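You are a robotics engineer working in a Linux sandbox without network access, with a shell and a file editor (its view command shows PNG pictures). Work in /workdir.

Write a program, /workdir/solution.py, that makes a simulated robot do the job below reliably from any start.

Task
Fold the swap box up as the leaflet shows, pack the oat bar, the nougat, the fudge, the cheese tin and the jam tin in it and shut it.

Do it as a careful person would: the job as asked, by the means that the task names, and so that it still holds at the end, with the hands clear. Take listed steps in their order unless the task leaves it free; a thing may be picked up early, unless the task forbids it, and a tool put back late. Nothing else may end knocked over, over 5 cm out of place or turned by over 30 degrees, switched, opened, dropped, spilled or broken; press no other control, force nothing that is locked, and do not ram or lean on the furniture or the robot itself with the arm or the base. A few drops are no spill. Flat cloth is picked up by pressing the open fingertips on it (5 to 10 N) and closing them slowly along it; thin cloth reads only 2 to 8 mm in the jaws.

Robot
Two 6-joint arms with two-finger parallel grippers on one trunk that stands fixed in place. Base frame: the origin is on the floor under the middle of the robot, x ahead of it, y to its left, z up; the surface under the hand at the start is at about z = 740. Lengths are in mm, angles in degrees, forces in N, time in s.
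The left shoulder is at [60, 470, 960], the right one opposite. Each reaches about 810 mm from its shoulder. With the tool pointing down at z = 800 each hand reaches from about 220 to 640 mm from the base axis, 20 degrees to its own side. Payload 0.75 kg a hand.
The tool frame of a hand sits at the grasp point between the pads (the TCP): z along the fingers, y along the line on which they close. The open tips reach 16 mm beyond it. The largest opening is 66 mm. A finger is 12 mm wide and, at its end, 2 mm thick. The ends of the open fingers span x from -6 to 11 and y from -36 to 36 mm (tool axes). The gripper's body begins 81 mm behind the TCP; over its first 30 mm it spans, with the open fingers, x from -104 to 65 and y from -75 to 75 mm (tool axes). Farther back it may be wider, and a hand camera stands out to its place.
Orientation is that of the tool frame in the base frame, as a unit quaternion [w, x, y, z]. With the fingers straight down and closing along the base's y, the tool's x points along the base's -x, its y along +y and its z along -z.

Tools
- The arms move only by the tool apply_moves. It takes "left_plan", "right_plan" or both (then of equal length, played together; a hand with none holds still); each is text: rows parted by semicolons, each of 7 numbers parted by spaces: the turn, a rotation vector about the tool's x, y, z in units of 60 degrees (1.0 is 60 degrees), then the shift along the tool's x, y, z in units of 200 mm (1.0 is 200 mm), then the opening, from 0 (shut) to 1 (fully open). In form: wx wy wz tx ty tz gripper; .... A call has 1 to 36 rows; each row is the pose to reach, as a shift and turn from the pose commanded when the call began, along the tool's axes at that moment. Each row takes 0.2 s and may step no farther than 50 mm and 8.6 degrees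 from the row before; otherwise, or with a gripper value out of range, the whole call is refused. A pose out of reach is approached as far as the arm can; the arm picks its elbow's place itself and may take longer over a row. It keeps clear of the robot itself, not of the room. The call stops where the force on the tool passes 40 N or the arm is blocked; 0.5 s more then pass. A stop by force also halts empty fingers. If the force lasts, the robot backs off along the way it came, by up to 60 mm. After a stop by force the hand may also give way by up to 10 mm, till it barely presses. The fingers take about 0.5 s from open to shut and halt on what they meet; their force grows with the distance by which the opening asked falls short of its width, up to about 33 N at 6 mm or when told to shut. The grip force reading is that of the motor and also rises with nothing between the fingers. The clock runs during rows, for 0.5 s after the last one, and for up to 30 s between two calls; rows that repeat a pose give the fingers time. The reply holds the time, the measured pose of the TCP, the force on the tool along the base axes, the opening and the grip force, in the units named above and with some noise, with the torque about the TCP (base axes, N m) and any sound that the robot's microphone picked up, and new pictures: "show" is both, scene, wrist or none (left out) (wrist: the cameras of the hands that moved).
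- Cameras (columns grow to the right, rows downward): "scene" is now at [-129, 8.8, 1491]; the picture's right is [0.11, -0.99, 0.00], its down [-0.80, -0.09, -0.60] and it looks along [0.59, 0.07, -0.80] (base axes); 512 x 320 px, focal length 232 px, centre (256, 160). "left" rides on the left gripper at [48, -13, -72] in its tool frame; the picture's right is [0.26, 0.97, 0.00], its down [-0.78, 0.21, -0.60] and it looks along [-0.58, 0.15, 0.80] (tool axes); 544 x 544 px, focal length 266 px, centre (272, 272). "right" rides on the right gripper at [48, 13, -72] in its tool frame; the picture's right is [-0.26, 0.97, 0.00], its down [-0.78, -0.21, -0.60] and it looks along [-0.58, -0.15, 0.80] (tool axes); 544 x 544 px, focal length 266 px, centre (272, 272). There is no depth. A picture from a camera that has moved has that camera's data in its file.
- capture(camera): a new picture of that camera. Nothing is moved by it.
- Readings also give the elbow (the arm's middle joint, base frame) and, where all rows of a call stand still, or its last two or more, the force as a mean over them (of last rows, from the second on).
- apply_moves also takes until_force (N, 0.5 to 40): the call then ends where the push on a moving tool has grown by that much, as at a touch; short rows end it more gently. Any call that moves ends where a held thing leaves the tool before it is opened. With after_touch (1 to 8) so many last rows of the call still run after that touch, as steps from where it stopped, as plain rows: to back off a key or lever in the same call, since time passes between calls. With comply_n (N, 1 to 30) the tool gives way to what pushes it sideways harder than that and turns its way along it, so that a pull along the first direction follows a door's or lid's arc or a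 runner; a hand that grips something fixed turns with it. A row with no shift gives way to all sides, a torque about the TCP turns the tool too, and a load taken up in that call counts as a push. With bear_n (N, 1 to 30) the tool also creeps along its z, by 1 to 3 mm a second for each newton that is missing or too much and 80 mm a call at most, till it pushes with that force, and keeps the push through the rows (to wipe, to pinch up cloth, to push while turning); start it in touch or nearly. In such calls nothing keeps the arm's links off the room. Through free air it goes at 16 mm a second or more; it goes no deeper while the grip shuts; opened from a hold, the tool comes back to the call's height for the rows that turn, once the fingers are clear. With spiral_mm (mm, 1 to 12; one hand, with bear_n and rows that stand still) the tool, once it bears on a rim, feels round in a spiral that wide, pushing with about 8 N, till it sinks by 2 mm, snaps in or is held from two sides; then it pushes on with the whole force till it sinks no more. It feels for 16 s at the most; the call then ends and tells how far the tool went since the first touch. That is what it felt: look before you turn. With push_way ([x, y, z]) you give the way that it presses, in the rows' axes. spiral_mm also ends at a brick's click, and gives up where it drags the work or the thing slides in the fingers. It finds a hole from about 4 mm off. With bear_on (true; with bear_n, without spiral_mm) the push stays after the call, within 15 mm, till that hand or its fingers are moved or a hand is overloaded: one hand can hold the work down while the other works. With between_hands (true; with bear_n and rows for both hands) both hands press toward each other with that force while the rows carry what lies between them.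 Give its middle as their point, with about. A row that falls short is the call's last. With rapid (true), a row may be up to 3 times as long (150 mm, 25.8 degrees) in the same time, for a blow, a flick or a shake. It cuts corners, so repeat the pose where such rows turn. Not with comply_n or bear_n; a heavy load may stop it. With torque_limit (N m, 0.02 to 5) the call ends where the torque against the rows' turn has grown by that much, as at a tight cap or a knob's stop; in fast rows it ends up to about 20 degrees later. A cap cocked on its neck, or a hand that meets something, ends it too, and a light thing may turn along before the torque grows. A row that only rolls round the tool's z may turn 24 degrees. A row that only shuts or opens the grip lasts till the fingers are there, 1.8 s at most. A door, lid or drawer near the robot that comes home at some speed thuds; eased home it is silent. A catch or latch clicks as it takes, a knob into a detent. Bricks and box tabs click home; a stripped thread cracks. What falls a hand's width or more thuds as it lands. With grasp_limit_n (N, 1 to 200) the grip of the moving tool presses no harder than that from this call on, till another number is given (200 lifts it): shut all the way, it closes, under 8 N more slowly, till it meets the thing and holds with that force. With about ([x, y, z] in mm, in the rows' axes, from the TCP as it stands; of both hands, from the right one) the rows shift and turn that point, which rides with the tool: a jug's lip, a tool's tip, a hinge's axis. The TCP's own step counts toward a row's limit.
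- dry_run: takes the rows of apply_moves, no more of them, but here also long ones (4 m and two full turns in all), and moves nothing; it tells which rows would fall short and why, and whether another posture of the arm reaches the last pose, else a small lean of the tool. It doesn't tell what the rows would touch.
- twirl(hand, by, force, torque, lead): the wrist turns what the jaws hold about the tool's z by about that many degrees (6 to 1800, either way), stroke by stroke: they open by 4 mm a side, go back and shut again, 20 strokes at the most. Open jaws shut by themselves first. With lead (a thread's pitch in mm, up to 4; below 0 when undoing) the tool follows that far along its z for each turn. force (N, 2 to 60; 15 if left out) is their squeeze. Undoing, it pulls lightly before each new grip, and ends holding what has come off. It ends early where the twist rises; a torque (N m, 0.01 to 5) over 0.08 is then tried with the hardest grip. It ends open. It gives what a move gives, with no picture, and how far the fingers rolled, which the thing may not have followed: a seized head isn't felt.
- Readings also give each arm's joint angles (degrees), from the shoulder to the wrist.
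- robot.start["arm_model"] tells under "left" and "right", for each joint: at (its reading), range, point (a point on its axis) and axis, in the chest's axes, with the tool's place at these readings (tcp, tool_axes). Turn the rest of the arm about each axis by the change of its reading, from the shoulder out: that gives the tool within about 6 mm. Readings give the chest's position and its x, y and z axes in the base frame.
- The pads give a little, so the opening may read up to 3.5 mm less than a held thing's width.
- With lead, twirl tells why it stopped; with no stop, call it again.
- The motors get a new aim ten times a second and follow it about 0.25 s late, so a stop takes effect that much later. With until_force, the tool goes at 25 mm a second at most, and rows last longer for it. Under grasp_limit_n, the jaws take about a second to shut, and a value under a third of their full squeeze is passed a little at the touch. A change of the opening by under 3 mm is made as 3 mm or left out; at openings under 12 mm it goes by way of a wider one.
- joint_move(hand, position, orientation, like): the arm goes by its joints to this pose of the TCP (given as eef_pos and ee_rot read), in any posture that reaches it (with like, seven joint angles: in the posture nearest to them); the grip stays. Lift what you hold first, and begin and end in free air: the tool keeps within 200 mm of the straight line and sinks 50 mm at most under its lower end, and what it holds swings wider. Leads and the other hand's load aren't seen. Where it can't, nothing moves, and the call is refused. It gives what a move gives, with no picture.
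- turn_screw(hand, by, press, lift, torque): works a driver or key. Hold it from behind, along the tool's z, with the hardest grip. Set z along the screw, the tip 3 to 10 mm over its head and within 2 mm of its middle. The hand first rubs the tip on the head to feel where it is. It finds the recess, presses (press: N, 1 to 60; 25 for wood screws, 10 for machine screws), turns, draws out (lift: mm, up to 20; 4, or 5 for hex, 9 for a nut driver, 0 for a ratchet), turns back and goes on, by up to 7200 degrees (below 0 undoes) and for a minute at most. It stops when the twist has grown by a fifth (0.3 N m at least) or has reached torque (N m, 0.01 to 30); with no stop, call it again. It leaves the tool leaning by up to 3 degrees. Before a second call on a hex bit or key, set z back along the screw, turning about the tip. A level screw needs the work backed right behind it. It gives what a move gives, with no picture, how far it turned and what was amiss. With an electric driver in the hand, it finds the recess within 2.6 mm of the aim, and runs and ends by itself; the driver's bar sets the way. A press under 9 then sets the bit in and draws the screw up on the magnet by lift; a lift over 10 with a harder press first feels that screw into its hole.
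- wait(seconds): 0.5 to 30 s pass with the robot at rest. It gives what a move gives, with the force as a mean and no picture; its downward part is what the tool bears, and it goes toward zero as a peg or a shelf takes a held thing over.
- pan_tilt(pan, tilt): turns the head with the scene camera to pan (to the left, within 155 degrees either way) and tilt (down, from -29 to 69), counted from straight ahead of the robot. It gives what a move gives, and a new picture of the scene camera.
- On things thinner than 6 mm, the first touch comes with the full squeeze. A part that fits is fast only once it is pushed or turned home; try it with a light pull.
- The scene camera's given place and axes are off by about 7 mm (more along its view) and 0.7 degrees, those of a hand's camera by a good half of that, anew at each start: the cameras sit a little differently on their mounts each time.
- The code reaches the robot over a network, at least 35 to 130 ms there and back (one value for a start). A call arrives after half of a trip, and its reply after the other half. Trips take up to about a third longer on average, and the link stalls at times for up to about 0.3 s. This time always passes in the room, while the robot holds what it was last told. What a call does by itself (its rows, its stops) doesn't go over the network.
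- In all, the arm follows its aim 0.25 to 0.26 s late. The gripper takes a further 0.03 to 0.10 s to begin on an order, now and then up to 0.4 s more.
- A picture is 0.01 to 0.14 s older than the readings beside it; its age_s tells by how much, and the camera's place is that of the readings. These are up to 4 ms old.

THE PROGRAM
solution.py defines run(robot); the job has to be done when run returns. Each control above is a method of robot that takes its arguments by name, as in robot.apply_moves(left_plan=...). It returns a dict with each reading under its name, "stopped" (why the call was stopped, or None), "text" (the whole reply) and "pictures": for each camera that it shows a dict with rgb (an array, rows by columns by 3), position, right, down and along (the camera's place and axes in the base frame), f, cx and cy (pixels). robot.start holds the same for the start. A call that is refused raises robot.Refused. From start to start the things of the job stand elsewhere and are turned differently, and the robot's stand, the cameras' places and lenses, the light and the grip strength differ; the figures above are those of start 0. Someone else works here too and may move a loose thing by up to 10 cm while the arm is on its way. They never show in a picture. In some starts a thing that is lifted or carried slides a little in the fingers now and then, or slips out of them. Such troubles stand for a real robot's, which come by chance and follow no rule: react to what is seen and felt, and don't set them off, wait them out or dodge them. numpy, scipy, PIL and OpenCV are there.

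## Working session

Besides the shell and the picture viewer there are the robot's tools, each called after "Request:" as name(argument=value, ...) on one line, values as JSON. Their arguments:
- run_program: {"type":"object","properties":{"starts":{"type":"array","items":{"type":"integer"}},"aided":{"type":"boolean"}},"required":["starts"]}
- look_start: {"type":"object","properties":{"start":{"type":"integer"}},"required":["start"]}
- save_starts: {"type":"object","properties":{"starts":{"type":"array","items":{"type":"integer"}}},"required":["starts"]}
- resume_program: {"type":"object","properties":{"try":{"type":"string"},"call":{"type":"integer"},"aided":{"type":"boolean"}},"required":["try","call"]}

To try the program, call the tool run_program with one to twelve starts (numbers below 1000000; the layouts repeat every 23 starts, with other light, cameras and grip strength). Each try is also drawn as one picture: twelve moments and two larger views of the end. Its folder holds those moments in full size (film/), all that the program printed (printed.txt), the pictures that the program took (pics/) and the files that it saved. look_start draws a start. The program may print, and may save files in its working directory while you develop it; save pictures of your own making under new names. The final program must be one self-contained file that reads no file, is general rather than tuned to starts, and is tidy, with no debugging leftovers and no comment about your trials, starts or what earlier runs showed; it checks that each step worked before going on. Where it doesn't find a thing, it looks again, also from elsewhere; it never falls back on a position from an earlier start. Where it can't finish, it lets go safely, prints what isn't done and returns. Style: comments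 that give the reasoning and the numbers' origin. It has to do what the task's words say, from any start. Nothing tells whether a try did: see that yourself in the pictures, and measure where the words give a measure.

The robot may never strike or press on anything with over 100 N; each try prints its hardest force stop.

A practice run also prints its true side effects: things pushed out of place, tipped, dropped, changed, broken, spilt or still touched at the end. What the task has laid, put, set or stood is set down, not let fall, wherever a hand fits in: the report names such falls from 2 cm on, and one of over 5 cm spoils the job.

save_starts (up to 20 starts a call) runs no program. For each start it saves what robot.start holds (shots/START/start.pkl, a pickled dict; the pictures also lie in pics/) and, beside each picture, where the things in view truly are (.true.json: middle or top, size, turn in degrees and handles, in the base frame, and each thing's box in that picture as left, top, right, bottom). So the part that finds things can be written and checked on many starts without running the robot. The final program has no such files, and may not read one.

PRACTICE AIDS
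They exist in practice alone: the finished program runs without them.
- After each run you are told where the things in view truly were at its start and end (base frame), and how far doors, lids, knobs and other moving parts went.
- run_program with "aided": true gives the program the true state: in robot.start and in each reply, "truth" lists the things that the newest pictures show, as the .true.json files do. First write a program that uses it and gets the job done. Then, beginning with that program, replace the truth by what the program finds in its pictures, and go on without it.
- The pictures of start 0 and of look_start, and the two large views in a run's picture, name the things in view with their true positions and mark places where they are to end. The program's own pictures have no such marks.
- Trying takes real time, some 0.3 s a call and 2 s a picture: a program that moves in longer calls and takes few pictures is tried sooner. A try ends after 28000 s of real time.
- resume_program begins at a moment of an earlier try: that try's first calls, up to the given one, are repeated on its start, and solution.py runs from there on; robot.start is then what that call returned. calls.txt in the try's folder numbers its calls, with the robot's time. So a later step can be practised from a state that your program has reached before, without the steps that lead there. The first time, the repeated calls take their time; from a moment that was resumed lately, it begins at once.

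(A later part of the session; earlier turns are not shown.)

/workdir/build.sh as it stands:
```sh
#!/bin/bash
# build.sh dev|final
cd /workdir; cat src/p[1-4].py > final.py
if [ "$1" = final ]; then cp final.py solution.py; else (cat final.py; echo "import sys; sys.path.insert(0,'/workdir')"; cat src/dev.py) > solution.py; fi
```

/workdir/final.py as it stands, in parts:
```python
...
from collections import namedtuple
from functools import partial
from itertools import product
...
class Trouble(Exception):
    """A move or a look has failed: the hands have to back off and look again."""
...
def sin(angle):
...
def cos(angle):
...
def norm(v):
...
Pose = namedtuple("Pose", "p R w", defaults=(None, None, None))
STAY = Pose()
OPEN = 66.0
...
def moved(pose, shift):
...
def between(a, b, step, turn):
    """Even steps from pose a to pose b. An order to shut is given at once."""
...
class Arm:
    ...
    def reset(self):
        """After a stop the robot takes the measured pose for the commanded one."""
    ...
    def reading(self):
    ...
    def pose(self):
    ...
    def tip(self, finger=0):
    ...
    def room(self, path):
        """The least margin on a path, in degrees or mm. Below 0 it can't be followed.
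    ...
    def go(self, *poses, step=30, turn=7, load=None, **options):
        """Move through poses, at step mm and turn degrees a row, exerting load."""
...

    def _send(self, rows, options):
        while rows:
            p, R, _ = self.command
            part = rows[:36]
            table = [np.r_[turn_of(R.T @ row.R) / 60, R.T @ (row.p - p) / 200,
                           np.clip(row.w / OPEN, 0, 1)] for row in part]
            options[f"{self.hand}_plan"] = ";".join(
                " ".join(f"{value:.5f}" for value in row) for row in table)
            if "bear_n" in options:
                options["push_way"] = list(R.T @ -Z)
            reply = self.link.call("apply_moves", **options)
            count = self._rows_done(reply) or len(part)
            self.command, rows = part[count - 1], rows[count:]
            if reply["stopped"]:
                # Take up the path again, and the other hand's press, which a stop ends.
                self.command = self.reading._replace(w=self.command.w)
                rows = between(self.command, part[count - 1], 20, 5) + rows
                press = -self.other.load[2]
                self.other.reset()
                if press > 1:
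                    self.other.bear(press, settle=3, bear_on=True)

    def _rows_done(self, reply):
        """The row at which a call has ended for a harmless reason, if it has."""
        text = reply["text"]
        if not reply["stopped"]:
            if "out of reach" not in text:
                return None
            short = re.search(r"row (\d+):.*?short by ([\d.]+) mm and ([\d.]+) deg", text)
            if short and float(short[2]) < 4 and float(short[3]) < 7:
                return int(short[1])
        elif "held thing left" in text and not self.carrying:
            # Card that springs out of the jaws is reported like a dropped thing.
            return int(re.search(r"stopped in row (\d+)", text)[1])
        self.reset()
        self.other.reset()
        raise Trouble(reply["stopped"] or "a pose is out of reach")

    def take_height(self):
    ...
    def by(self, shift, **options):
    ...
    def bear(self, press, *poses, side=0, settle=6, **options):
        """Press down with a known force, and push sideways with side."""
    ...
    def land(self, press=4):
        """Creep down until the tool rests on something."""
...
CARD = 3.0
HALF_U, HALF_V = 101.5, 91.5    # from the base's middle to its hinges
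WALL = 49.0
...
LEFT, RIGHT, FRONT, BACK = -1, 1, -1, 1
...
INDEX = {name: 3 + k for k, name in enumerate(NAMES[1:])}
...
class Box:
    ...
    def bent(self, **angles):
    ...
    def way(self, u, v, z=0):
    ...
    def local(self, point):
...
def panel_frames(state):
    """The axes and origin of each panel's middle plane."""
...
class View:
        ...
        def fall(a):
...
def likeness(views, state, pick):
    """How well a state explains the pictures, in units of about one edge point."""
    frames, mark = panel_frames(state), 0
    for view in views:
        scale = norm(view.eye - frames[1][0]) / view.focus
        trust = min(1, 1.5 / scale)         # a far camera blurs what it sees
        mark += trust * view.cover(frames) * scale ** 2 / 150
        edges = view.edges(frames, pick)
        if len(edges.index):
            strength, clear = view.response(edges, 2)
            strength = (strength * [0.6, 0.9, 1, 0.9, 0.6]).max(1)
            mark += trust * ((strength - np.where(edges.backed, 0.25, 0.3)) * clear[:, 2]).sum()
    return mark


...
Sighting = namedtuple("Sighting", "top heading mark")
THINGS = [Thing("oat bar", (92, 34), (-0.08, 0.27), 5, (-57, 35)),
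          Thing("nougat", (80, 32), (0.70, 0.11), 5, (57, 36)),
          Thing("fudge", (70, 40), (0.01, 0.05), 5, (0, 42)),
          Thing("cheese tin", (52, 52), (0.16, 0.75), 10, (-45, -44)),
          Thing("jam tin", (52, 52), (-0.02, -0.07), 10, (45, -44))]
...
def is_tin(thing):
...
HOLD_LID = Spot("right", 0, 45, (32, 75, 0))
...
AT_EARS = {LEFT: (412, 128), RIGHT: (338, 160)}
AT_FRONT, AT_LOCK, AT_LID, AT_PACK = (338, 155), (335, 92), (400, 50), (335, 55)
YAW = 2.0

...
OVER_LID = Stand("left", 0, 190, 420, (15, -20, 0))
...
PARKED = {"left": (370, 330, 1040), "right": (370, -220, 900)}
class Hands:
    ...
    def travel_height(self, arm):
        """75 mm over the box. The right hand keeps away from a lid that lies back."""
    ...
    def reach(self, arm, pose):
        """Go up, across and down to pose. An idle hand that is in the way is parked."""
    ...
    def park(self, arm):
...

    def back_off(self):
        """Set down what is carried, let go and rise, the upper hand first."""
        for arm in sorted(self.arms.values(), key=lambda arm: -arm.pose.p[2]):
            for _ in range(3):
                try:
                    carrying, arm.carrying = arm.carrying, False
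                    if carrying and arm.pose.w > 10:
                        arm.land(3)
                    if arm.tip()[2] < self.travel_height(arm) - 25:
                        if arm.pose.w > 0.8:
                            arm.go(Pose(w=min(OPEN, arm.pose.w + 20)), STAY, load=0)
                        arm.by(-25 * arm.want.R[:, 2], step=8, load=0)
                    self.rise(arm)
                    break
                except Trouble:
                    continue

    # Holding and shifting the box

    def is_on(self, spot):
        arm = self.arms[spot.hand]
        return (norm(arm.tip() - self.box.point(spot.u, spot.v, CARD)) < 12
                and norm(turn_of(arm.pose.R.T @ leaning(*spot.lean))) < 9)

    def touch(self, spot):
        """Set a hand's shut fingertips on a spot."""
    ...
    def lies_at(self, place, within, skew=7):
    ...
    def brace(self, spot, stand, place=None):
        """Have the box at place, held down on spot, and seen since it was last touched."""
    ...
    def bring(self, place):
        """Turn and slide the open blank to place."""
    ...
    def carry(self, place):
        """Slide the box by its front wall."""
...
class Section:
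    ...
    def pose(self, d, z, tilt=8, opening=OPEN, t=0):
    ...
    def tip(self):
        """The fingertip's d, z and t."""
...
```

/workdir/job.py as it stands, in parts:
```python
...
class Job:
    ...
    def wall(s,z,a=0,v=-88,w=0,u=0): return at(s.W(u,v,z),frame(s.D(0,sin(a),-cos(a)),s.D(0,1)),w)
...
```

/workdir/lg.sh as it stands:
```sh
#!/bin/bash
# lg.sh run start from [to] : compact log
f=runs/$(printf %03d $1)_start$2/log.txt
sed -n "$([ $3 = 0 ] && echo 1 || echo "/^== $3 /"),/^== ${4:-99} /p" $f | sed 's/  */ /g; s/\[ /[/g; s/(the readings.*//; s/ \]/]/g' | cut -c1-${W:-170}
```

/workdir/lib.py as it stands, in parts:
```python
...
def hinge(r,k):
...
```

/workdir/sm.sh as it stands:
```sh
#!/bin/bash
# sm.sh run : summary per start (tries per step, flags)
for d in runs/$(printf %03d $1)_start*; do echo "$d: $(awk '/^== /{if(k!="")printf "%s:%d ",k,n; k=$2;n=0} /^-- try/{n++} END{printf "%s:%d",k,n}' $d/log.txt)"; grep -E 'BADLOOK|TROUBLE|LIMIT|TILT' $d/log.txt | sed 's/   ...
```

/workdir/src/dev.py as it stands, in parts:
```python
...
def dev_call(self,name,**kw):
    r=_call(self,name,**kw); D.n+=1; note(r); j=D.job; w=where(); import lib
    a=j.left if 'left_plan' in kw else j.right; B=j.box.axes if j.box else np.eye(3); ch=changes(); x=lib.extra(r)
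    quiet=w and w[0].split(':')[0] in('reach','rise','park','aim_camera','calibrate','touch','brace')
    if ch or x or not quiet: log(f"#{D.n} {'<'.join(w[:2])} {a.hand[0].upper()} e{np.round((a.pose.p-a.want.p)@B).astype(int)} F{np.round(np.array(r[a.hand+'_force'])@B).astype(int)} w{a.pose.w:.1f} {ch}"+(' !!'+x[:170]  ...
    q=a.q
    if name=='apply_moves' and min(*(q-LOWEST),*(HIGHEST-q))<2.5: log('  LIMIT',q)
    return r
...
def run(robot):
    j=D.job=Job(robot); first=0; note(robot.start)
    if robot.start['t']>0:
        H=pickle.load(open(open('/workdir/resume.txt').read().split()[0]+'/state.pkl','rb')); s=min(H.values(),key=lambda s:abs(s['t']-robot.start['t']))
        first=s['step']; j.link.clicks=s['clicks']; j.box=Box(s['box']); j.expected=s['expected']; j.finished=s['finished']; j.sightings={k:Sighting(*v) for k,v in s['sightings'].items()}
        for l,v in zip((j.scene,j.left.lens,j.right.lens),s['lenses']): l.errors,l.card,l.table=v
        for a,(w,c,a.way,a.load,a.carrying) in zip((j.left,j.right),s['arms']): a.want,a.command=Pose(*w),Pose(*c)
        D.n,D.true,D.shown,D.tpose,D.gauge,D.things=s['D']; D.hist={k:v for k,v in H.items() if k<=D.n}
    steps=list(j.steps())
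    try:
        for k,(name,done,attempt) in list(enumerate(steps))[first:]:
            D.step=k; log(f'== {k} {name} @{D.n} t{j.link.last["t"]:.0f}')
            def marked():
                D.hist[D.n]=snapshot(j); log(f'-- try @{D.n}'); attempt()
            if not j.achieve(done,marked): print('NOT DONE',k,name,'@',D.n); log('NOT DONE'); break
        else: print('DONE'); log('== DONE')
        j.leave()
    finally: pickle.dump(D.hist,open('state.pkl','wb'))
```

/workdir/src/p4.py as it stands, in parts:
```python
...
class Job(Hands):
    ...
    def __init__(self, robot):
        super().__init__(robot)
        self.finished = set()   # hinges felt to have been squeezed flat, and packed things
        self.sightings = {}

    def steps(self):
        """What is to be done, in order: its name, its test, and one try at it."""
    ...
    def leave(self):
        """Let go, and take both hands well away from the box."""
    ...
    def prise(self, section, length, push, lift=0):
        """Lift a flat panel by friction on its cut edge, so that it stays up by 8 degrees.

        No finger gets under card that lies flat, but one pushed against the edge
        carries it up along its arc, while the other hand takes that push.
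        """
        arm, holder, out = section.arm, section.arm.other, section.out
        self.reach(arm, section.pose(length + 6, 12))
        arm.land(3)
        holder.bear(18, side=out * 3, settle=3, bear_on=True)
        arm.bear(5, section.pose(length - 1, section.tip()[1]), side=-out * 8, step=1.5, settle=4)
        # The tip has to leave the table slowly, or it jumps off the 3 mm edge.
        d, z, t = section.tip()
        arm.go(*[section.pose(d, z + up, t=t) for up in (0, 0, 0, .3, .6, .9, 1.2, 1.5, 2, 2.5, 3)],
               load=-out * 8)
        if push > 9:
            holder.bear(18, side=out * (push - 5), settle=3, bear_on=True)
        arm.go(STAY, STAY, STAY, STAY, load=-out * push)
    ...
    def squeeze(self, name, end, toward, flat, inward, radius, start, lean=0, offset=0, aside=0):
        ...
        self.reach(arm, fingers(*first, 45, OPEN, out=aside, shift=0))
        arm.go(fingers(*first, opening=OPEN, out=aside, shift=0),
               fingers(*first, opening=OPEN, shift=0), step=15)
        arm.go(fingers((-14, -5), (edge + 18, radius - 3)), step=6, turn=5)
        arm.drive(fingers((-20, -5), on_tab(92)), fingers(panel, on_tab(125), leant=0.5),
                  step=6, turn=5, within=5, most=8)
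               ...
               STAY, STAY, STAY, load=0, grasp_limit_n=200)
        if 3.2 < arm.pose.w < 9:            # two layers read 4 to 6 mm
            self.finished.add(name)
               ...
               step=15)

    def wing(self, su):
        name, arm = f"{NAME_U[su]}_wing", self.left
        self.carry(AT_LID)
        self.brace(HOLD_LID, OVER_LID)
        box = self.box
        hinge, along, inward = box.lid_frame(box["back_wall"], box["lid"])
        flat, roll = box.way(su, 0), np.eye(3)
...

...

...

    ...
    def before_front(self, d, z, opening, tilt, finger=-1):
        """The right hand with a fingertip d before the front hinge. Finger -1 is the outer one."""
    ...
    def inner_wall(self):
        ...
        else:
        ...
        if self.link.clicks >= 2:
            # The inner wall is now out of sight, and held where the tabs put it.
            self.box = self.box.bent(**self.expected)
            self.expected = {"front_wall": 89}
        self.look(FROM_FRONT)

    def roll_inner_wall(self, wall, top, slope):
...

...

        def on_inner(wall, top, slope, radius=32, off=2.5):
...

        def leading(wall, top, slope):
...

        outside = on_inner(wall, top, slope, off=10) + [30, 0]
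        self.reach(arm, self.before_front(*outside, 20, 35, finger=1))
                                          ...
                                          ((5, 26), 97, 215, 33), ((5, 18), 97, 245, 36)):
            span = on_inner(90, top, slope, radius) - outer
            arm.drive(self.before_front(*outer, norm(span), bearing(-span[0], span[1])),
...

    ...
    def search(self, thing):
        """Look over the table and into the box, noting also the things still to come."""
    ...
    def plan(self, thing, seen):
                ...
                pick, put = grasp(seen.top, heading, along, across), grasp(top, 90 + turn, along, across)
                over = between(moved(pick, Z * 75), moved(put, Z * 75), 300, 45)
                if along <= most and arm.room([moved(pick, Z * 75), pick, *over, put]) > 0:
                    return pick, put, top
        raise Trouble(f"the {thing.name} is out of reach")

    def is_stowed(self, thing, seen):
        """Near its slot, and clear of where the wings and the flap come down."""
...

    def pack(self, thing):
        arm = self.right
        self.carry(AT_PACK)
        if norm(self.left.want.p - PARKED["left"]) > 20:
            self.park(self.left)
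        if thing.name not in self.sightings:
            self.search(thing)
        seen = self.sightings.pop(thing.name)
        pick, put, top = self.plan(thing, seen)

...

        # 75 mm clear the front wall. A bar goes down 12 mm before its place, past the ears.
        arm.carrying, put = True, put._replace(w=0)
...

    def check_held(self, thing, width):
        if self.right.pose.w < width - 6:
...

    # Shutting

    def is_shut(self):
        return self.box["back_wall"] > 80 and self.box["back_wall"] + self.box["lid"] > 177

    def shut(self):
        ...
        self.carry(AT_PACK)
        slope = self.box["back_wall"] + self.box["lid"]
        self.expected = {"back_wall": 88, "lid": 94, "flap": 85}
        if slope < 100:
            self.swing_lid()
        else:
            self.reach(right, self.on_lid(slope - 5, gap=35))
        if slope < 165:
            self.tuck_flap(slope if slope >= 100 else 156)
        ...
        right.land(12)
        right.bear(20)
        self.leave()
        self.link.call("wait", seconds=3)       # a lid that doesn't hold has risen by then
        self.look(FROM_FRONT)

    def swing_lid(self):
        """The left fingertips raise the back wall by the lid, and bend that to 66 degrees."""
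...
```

```bash
cd /workdir; cp -r src old/src81; python3 - <<'E'
import re
def sub(f,a,b,n=1):
    s=open(f).read(); assert s.count(a)>=1,(f,a); assert n==0 or s.count(a)==n,(f,a,s.count(a)); open(f,'w').write(s.replace(a,b))
p1,p2,p3,p4,dev=['src/%s.py'%k for k in('p1','p2','p3','p4','dev')]
# ---- p1: stops
sub(p1,'''    def _send(self, rows, options):
        while rows:''','''    def _send(self, rows, options):
        stops = 0
        while rows:''')
sub(p1,'''            count = self._rows_done(reply) or len(part)
            self.command, rows = part[count - 1], rows[count:]
            if reply["stopped"]:
                # Take up the path again, and the other hand's press, which a stop ends.
                self.command = self.reading._replace(w=self.command.w)
                rows = between(self.command, part[count - 1], 20, 5) + rows
                press = -self.other.load[2]
                self.other.reset()
                if press > 1:
                    self.other.bear(press, settle=3, bear_on=True)

    def _rows_done(self, reply):
        """The row at which a call has ended for a harmless reason, if it has."""
        text = reply["text"]
        if not reply["stopped"]:
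            if "out of reach" not in text:
                return None
            short = re.search(r"row (\\d+):.*?short by ([\\d.]+) mm and ([\\d.]+) deg", text)
            if short and float(short[2]) < 4 and float(short[3]) < 7:
                return int(short[1])
        elif "held thing left" in text and not self.carrying:
            # Card that springs out of the jaws is reported like a dropped thing.
            return int(re.search(r"stopped in row (\\d+)", text)[1])
        self.reset()
        self.other.reset()
        raise Trouble(reply["stopped"] or "a pose is out of reach")
''','''            stops += bool(reply["stopped"])
            count = self._rows_done(reply, stops) or len(part)
            self.command, rows = part[count - 1], rows[count:]
            if reply["stopped"]:
                # Take up the path again, and the other hand's press, which a stop ends.
                self.command = self.reading._replace(w=self.command.w)
                rows = between(self.command, part[count - 1], 20, 5) + rows
                press = -self.other.load[2]
                self.other.reset()
                if press > 1:
                    self.other.bear(press, settle=3, bear_on=True)

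    def _rows_done(self, reply, stops):
        """The row at which a call has ended early for a harmless reason, if it has."""
        text, stopped = reply["text"], reply["stopped"]
        if stopped:
            # Card that springs out of the jaws is reported like a dropped thing, and
            # a hand that holds the box down can wedge itself as the box shifts.
            row = re.search(r"stopped in row (\\d+)", text)
            sprung = "held thing left" in text and not self.carrying
            wedged = f"({self.other.hand} hand)" in stopped and self.other.pressing
            if row and (sprung or wedged) and stops < 3:
                return int(row[1])
            self.other.reset()
        elif "out of reach" in text:
            short = re.search(r"row (\\d+):.*?short by ([\\d.]+) mm and ([\\d.]+) deg", text)
            if short and float(short[2]) < 4 and float(short[3]) < 7:
                return int(short[1])
        else:
            return None
        self.reset()
        raise Trouble(stopped or "a pose is out of reach")
''')
# ---- p2
sub(p2,'(-0.08, 0.27), 5','(-0.10, 0.37), 5'); sub(p2,'(0.70, 0.11), 5','(0.73, 0.14), 5'); sub(p2,'(0.16, 0.75), 10','(0.17, 0.80), 10')
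sub(p2,'''    frames, mark = panel_frames(state), 0
    for view in views:''','''    frames, mark = panel_frames(state), 0
    # Over the box, the lid's edges line up with the walls' and prove nothing.
    pick = pick & (state[INDEX["back_wall"]] < 75)
    for view in views:''')
# ---- p3
sub(p3,'''AT_FRONT, AT_LOCK, AT_LID, AT_PACK = (338, 155), (335, 92), (400, 50), (335, 55)
''','''AT_FRONT, AT_LOCK = (338, 155), (335, 92)
AT_LID = {LEFT: (430, 48), RIGHT: (400, 50)}
AT_PACK = (338, 55)
''')
s=open(p3).read(); a=s.index('    def back_off(self):'); b=s.index('    # Holding and shifting')
s=s[:a]+'''    def back_off(self):
        """Set down what is carried, let go and rise, the upper hand first."""
        for arm in sorted(self.arms.values(), key=lambda arm: -arm.pose.p[2]):
            for move in (self.set_down, self.withdraw, self.rise, self.rise):
                with suppress(Trouble):     # one way out may be barred, and the next open
                    move(arm)

    @staticmethod
    def set_down(arm):
        carrying, arm.carrying = arm.carrying, False
        if carrying and arm.pose.w > 10:
            arm.land(3)

    def withdraw(self, arm):
        """Open the jaws if they may hold something, and draw them back off it."""
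        if arm.pose.w > 0.8 and arm.tip()[2] < self.travel_height(arm) - 25:
            arm.go(Pose(arm.pose.p, w=min(OPEN, arm.pose.w + 20)), STAY, load=0)
            arm.by(-25 * arm.want.R[:, 2], step=8)

'''+s[b:]; open(p3,'w').write(s)
sub(p1,'from functools import partial','from contextlib import suppress\nfrom functools import partial')
# ---- p4
sub(p4,'''        self.carry(AT_LID)
        self.brace(HOLD_LID, OVER_LID)
        box = self.box
        hinge,''','''        self.carry(AT_LID[su])
        self.brace(HOLD_LID, OVER_LID)
        box = self.box
        hinge,''')
sub(p4,'''        self.carry(AT_LID)
        self.park(left)''','''        self.carry(AT_LID[RIGHT])
        self.park(left)''')
sub(p4,'self.carry(AT_LID)','self.carry(AT_LID[LEFT])')
sub(p4,'if 3.2 < arm.pose.w < 9:            # two layers read 4 to 6 mm','if 2.5 < arm.pose.w < 9:            # two layers read 3 to 6 mm')
sub(p4,'''            # The inner wall is now out of sight, and held where the tabs put it.
            self.box = self.box.bent(**self.expected)
''','''            # The inner wall is now out of sight, and holds ears and sides square.
            square = {hinge: 90 for hinge in INDEX if hinge.endswith(("side", "front_ear"))}
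            self.box = self.box.bent(**self.expected, **square)
''')
s=open(p4).read(); a=s.index('        outside = on_inner(wall, top, slope, off=10)'); b=s.index('            span = on_inner(90, top, slope, radius) - outer')
s=s[:a]+'''        def backing(wall, off=2.5):
            return self.before_front(33 * cos(wall) + off * sin(wall),
                                     CARD / 2 + 33 * sin(wall) - off * cos(wall), OPEN, 45)

        # The outer fingertip's place, the wall top's angle, the slope and the inner radius.
        stages = [((14, 44), 45, 148, 32), ((7, 36), 75, 179, 32),
                  ((5, 26), 97, 215, 33), ((5, 18), 97, 245, 36)]
        if slope - wall < 30:
            outside = on_inner(wall, top, slope, off=10) + [30, 0]
            self.reach(arm, self.before_front(*outside, 20, 35, finger=1))
            arm.go(leading(wall, top, slope), leading(max(wall, 55), max(top, 8), max(slope, 71)),
                   leading(75, max(top, 8), max(slope, 91)), leading(90, max(top, 14), max(slope, 116)),
                   step=8, load=self.box.way(0, 3))
        else:       # creases that have been bent before can't raise the front wall
            behind = backing(wall, off=8)
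            self.reach(arm, moved(behind, -65 * behind.R[:, 2]))
            arm.go(behind, *[backing(a) for a in np.linspace(wall, 88, 4)], step=8,
                   load=self.box.way(0, 3))
            stages = stages[1:]
        for outer, top, slope, radius in stages:
'''+s[b:]; open(p4,'w').write(s)
# pack: low carry
sub(p4,'''                over = between(moved(pick, Z * 75), moved(put, Z * 75), 300, 45)
                if along <= most and arm.room([moved(pick, Z * 75), pick, *over, put]) > 0:
''','''                path = [moved(pick, Z * 75), pick, *between(pick, put, 100, 45)]
                if along <= most and arm.room(path) > 0:
''')
s=open(p4).read(); a=s.index('        # 75 mm clear the front wall.'); b=s.index('        arm.land(3)\n        arm.carrying = False')
s=s[:a]+'''        # It is carried just over the other things, so that a slip is a short fall, and
        # is high only to pass the front wall. A bar goes down early, to miss the ears.
        arm.carrying, put = True, put._replace(w=0)
        path = [moved(pick._replace(w=0), Z * 30), moved(put, Z * 30)]
        if self.box.local(now.top)[1] > -HALF_V - 60:
            path[0] = moved(path[0], Z * 38)
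        if top[1] > self.box.origin[1] - HALF_V:
            gate = self.box.way(0, -HALF_V - 60 - thing.slot[1])
            early = self.box.way(0, 0 if is_tin(thing) else -12)
            path[1:] = [moved(put, gate + Z * 27), moved(put, gate + Z * 65),
                        moved(put, early + Z * 65), moved(put, early + Z * 22), moved(put, Z * 18)]
        arm.go(*path, step=20)
        if arm.pose.w < width - 6:
            raise Trouble(f"the {thing.name} has slipped out")
'''+s[b:]
a=s.index('    def check_held'); b=s.index('    # Shutting'); s=s[:a]+s[b:]
open(p4,'w').write(s)
# shut
sub(p4,'''        return self.box["back_wall"] > 80 and self.box["back_wall"] + self.box["lid"] > 177
''','''        return "lid" in self.finished and self.box["back_wall"] + self.box["lid"] > 177
''')
sub(p4,'''        self.carry(AT_PACK)
        slope = self.box["back_wall"] + self.box["lid"]
        self.expected = {"back_wall": 88, "lid": 94, "flap": 85}
        if slope < 100:
            self.swing_lid()
''','''        slope = self.box["back_wall"] + self.box["lid"]
        if slope < 100:
            self.carry(AT_PACK)
        self.expected = {"back_wall": 88, "lid": 94, "flap": 85}
        if slope < 100:
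            self.swing_lid()
''')
sub(p4,'''        right.bear(20)
        self.leave()
''','''        right.bear(20)
        # A thing under the flap or a wing would hold the lid 14 mm up.
        if self.box.local(right.tip())[2] < WALL + CARD + 7:
            self.finished.add("lid")
        self.leave()
''')
sub(p4,"# hinges felt to have been squeezed flat, and packed things","# hinges felt to have gone all the way, and packed things")
sub(dev,"""w{a.pose.w:.1f} {ch}"+""","""w{a.pose.w:.1f} {'H%.0f '%norm(r[a.other.hand+'_force']) if a.other.pressing and norm(r[a.other.hand+'_force'])>27 else ''}{ch}"+""")
E
./build.sh dev; sed -n '/def pack/,/# Shutting/p' src/p4.py
```

```text
    def pack(self, thing):
        arm = self.right
        self.carry(AT_PACK)
        if norm(self.left.want.p - PARKED["left"]) > 20:
            self.park(self.left)
        if thing.name not in self.sightings:
            self.search(thing)
        seen = self.sightings.pop(thing.name)
        pick, put, top = self.plan(thing, seen)

        # It may have been moved since: the last look comes just before the grasp.
        now = self.inspect(thing, pick, seen.top)
        if now is None:
            return
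        if self.is_stowed(thing, now):
            return self.finished.add(thing.name)
        turn = (now.heading - seen.heading + 90) % 180 - 90
        if norm(now.top - seen.top) > 15 or abs(turn) > 15:
            self.sightings[thing.name] = now
            return
        turn = turned(Z * turn)
        pick = Pose(now.top + turn @ (pick.p - seen.top), turn @ pick.R, pick.w)
        arm.go(moved(pick, -pick.R[:, 2] * 25), pick, step=12)
        arm.grip(0, force=thing.grip)
        width = arm.pose.w
        if abs(width - thing.size[1]) > 7:
            raise Trouble(f"the {thing.name} isn't in the jaws")

        # It is carried just over the other things, so that a slip is a short fall, and
        # is high only to pass the front wall. A bar goes down early, to miss the ears.
        arm.carrying, put = True, put._replace(w=0)
        path = [moved(pick._replace(w=0), Z * 30), moved(put, Z * 30)]
        if self.box.local(now.top)[1] > -HALF_V - 60:
            path[0] = moved(path[0], Z * 38)
        if top[1] > self.box.origin[1] - HALF_V:
            gate = self.box.way(0, -HALF_V - 60 - thing.slot[1])
            early = self.box.way(0, 0 if is_tin(thing) else -12)
            path[1:] = [moved(put, gate + Z * 27), moved(put, gate + Z * 65),
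                        moved(put, early + Z * 65), moved(put, early + Z * 22), moved(put, Z * 18)]
        arm.go(*path, step=20)
        if arm.pose.w < width - 6:
            raise Trouble(f"the {thing.name} has slipped out")
        arm.land(3)
        arm.carrying = False
        arm.go(Pose(w=min(OPEN, width + 8)), STAY, load=0)
        arm.by(-put.R[:, 2] * 62, step=15)
        arm.take_height()
        now = self.inspect(thing, put, top)
        if now and self.is_stowed(thing, now):
            self.finished.add(thing.name)
        elif now:
            self.sightings[thing.name] = now

    # Shutting
```

```bash
cd /workdir; python3 - <<'E'
p4='src/p4.py'; s=open(p4).read()
a=s.index('        # It is carried just over the other things'); b=s.index('        if arm.pose.w < width - 6:')
s=s[:a]+'''        arm.carrying = True
        arm.go(*[pose._replace(w=0) for pose in self.route(thing, pick, put)], step=20)
'''+s[b:]
s=s.replace('''    def is_stowed(self, thing, seen):''','''    def route(self, thing, pick, put):
        """A thing stays low until it has to pass the walls, so that a slip is a short fall."""
        gate = -HALF_V - 60
        if self.box.local(pick.p)[1] < gate:
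            before = moved(put, self.box.way(0, min(0, gate - self.box.local(put.p)[1])))
            path = [moved(pick, Z * 30), moved(before, Z * 28), moved(before, Z * 65)]
        else:
            path = [moved(pick, Z * 68)]
        # A bar goes down 12 mm before its place, to miss the back ears.
        early = moved(put, self.box.way(0, 0 if is_tin(thing) else -12))
        return path + [moved(early, Z * 65), moved(early, Z * 22), moved(put, Z * 18)]

    def is_stowed(self, thing, seen):''')
s=s.replace('''        self.carry(AT_PACK)
        if norm(self.left.want.p - PARKED["left"]) > 20:
            self.park(self.left)
''','''        self.carry(AT_PACK)
        if norm(self.left.want.p - PARKED["left"]) > 20:
            self.park(self.left)
''')
open(p4,'w').write(s)
d='src/dev.py'; s=open(d).read()
s=s.replace('''    steps=list(j.steps())
''','''    steps=list(j.steps()); mode=open('/workdir/mode.txt').read().split()
    if 'pack' in mode:
        j.carry=lambda p:None; steps=steps[:1]+[('bring',lambda:j.lies_at((338,110),15),lambda:j.bring((338,110)))]+steps[13:18]
''')
open(d,'w').write(s)
E
echo pack > mode.txt; ./build.sh dev; for s in 5 11 3; do python3 fake2.py $s 2>&1 | tail -8; done; python3 fake2.py 2 5 | tail; python3 fake2.py 2 -5 | tail
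```

```text
calls 594 t 1072
calls 610 t 1106
calls 594 t 1070
  WARN 112 ['prise:1407', 'side:1383', 'achieve:1357'] hands 11.0
calls 594 t 1068
calls 595 t 1068
```

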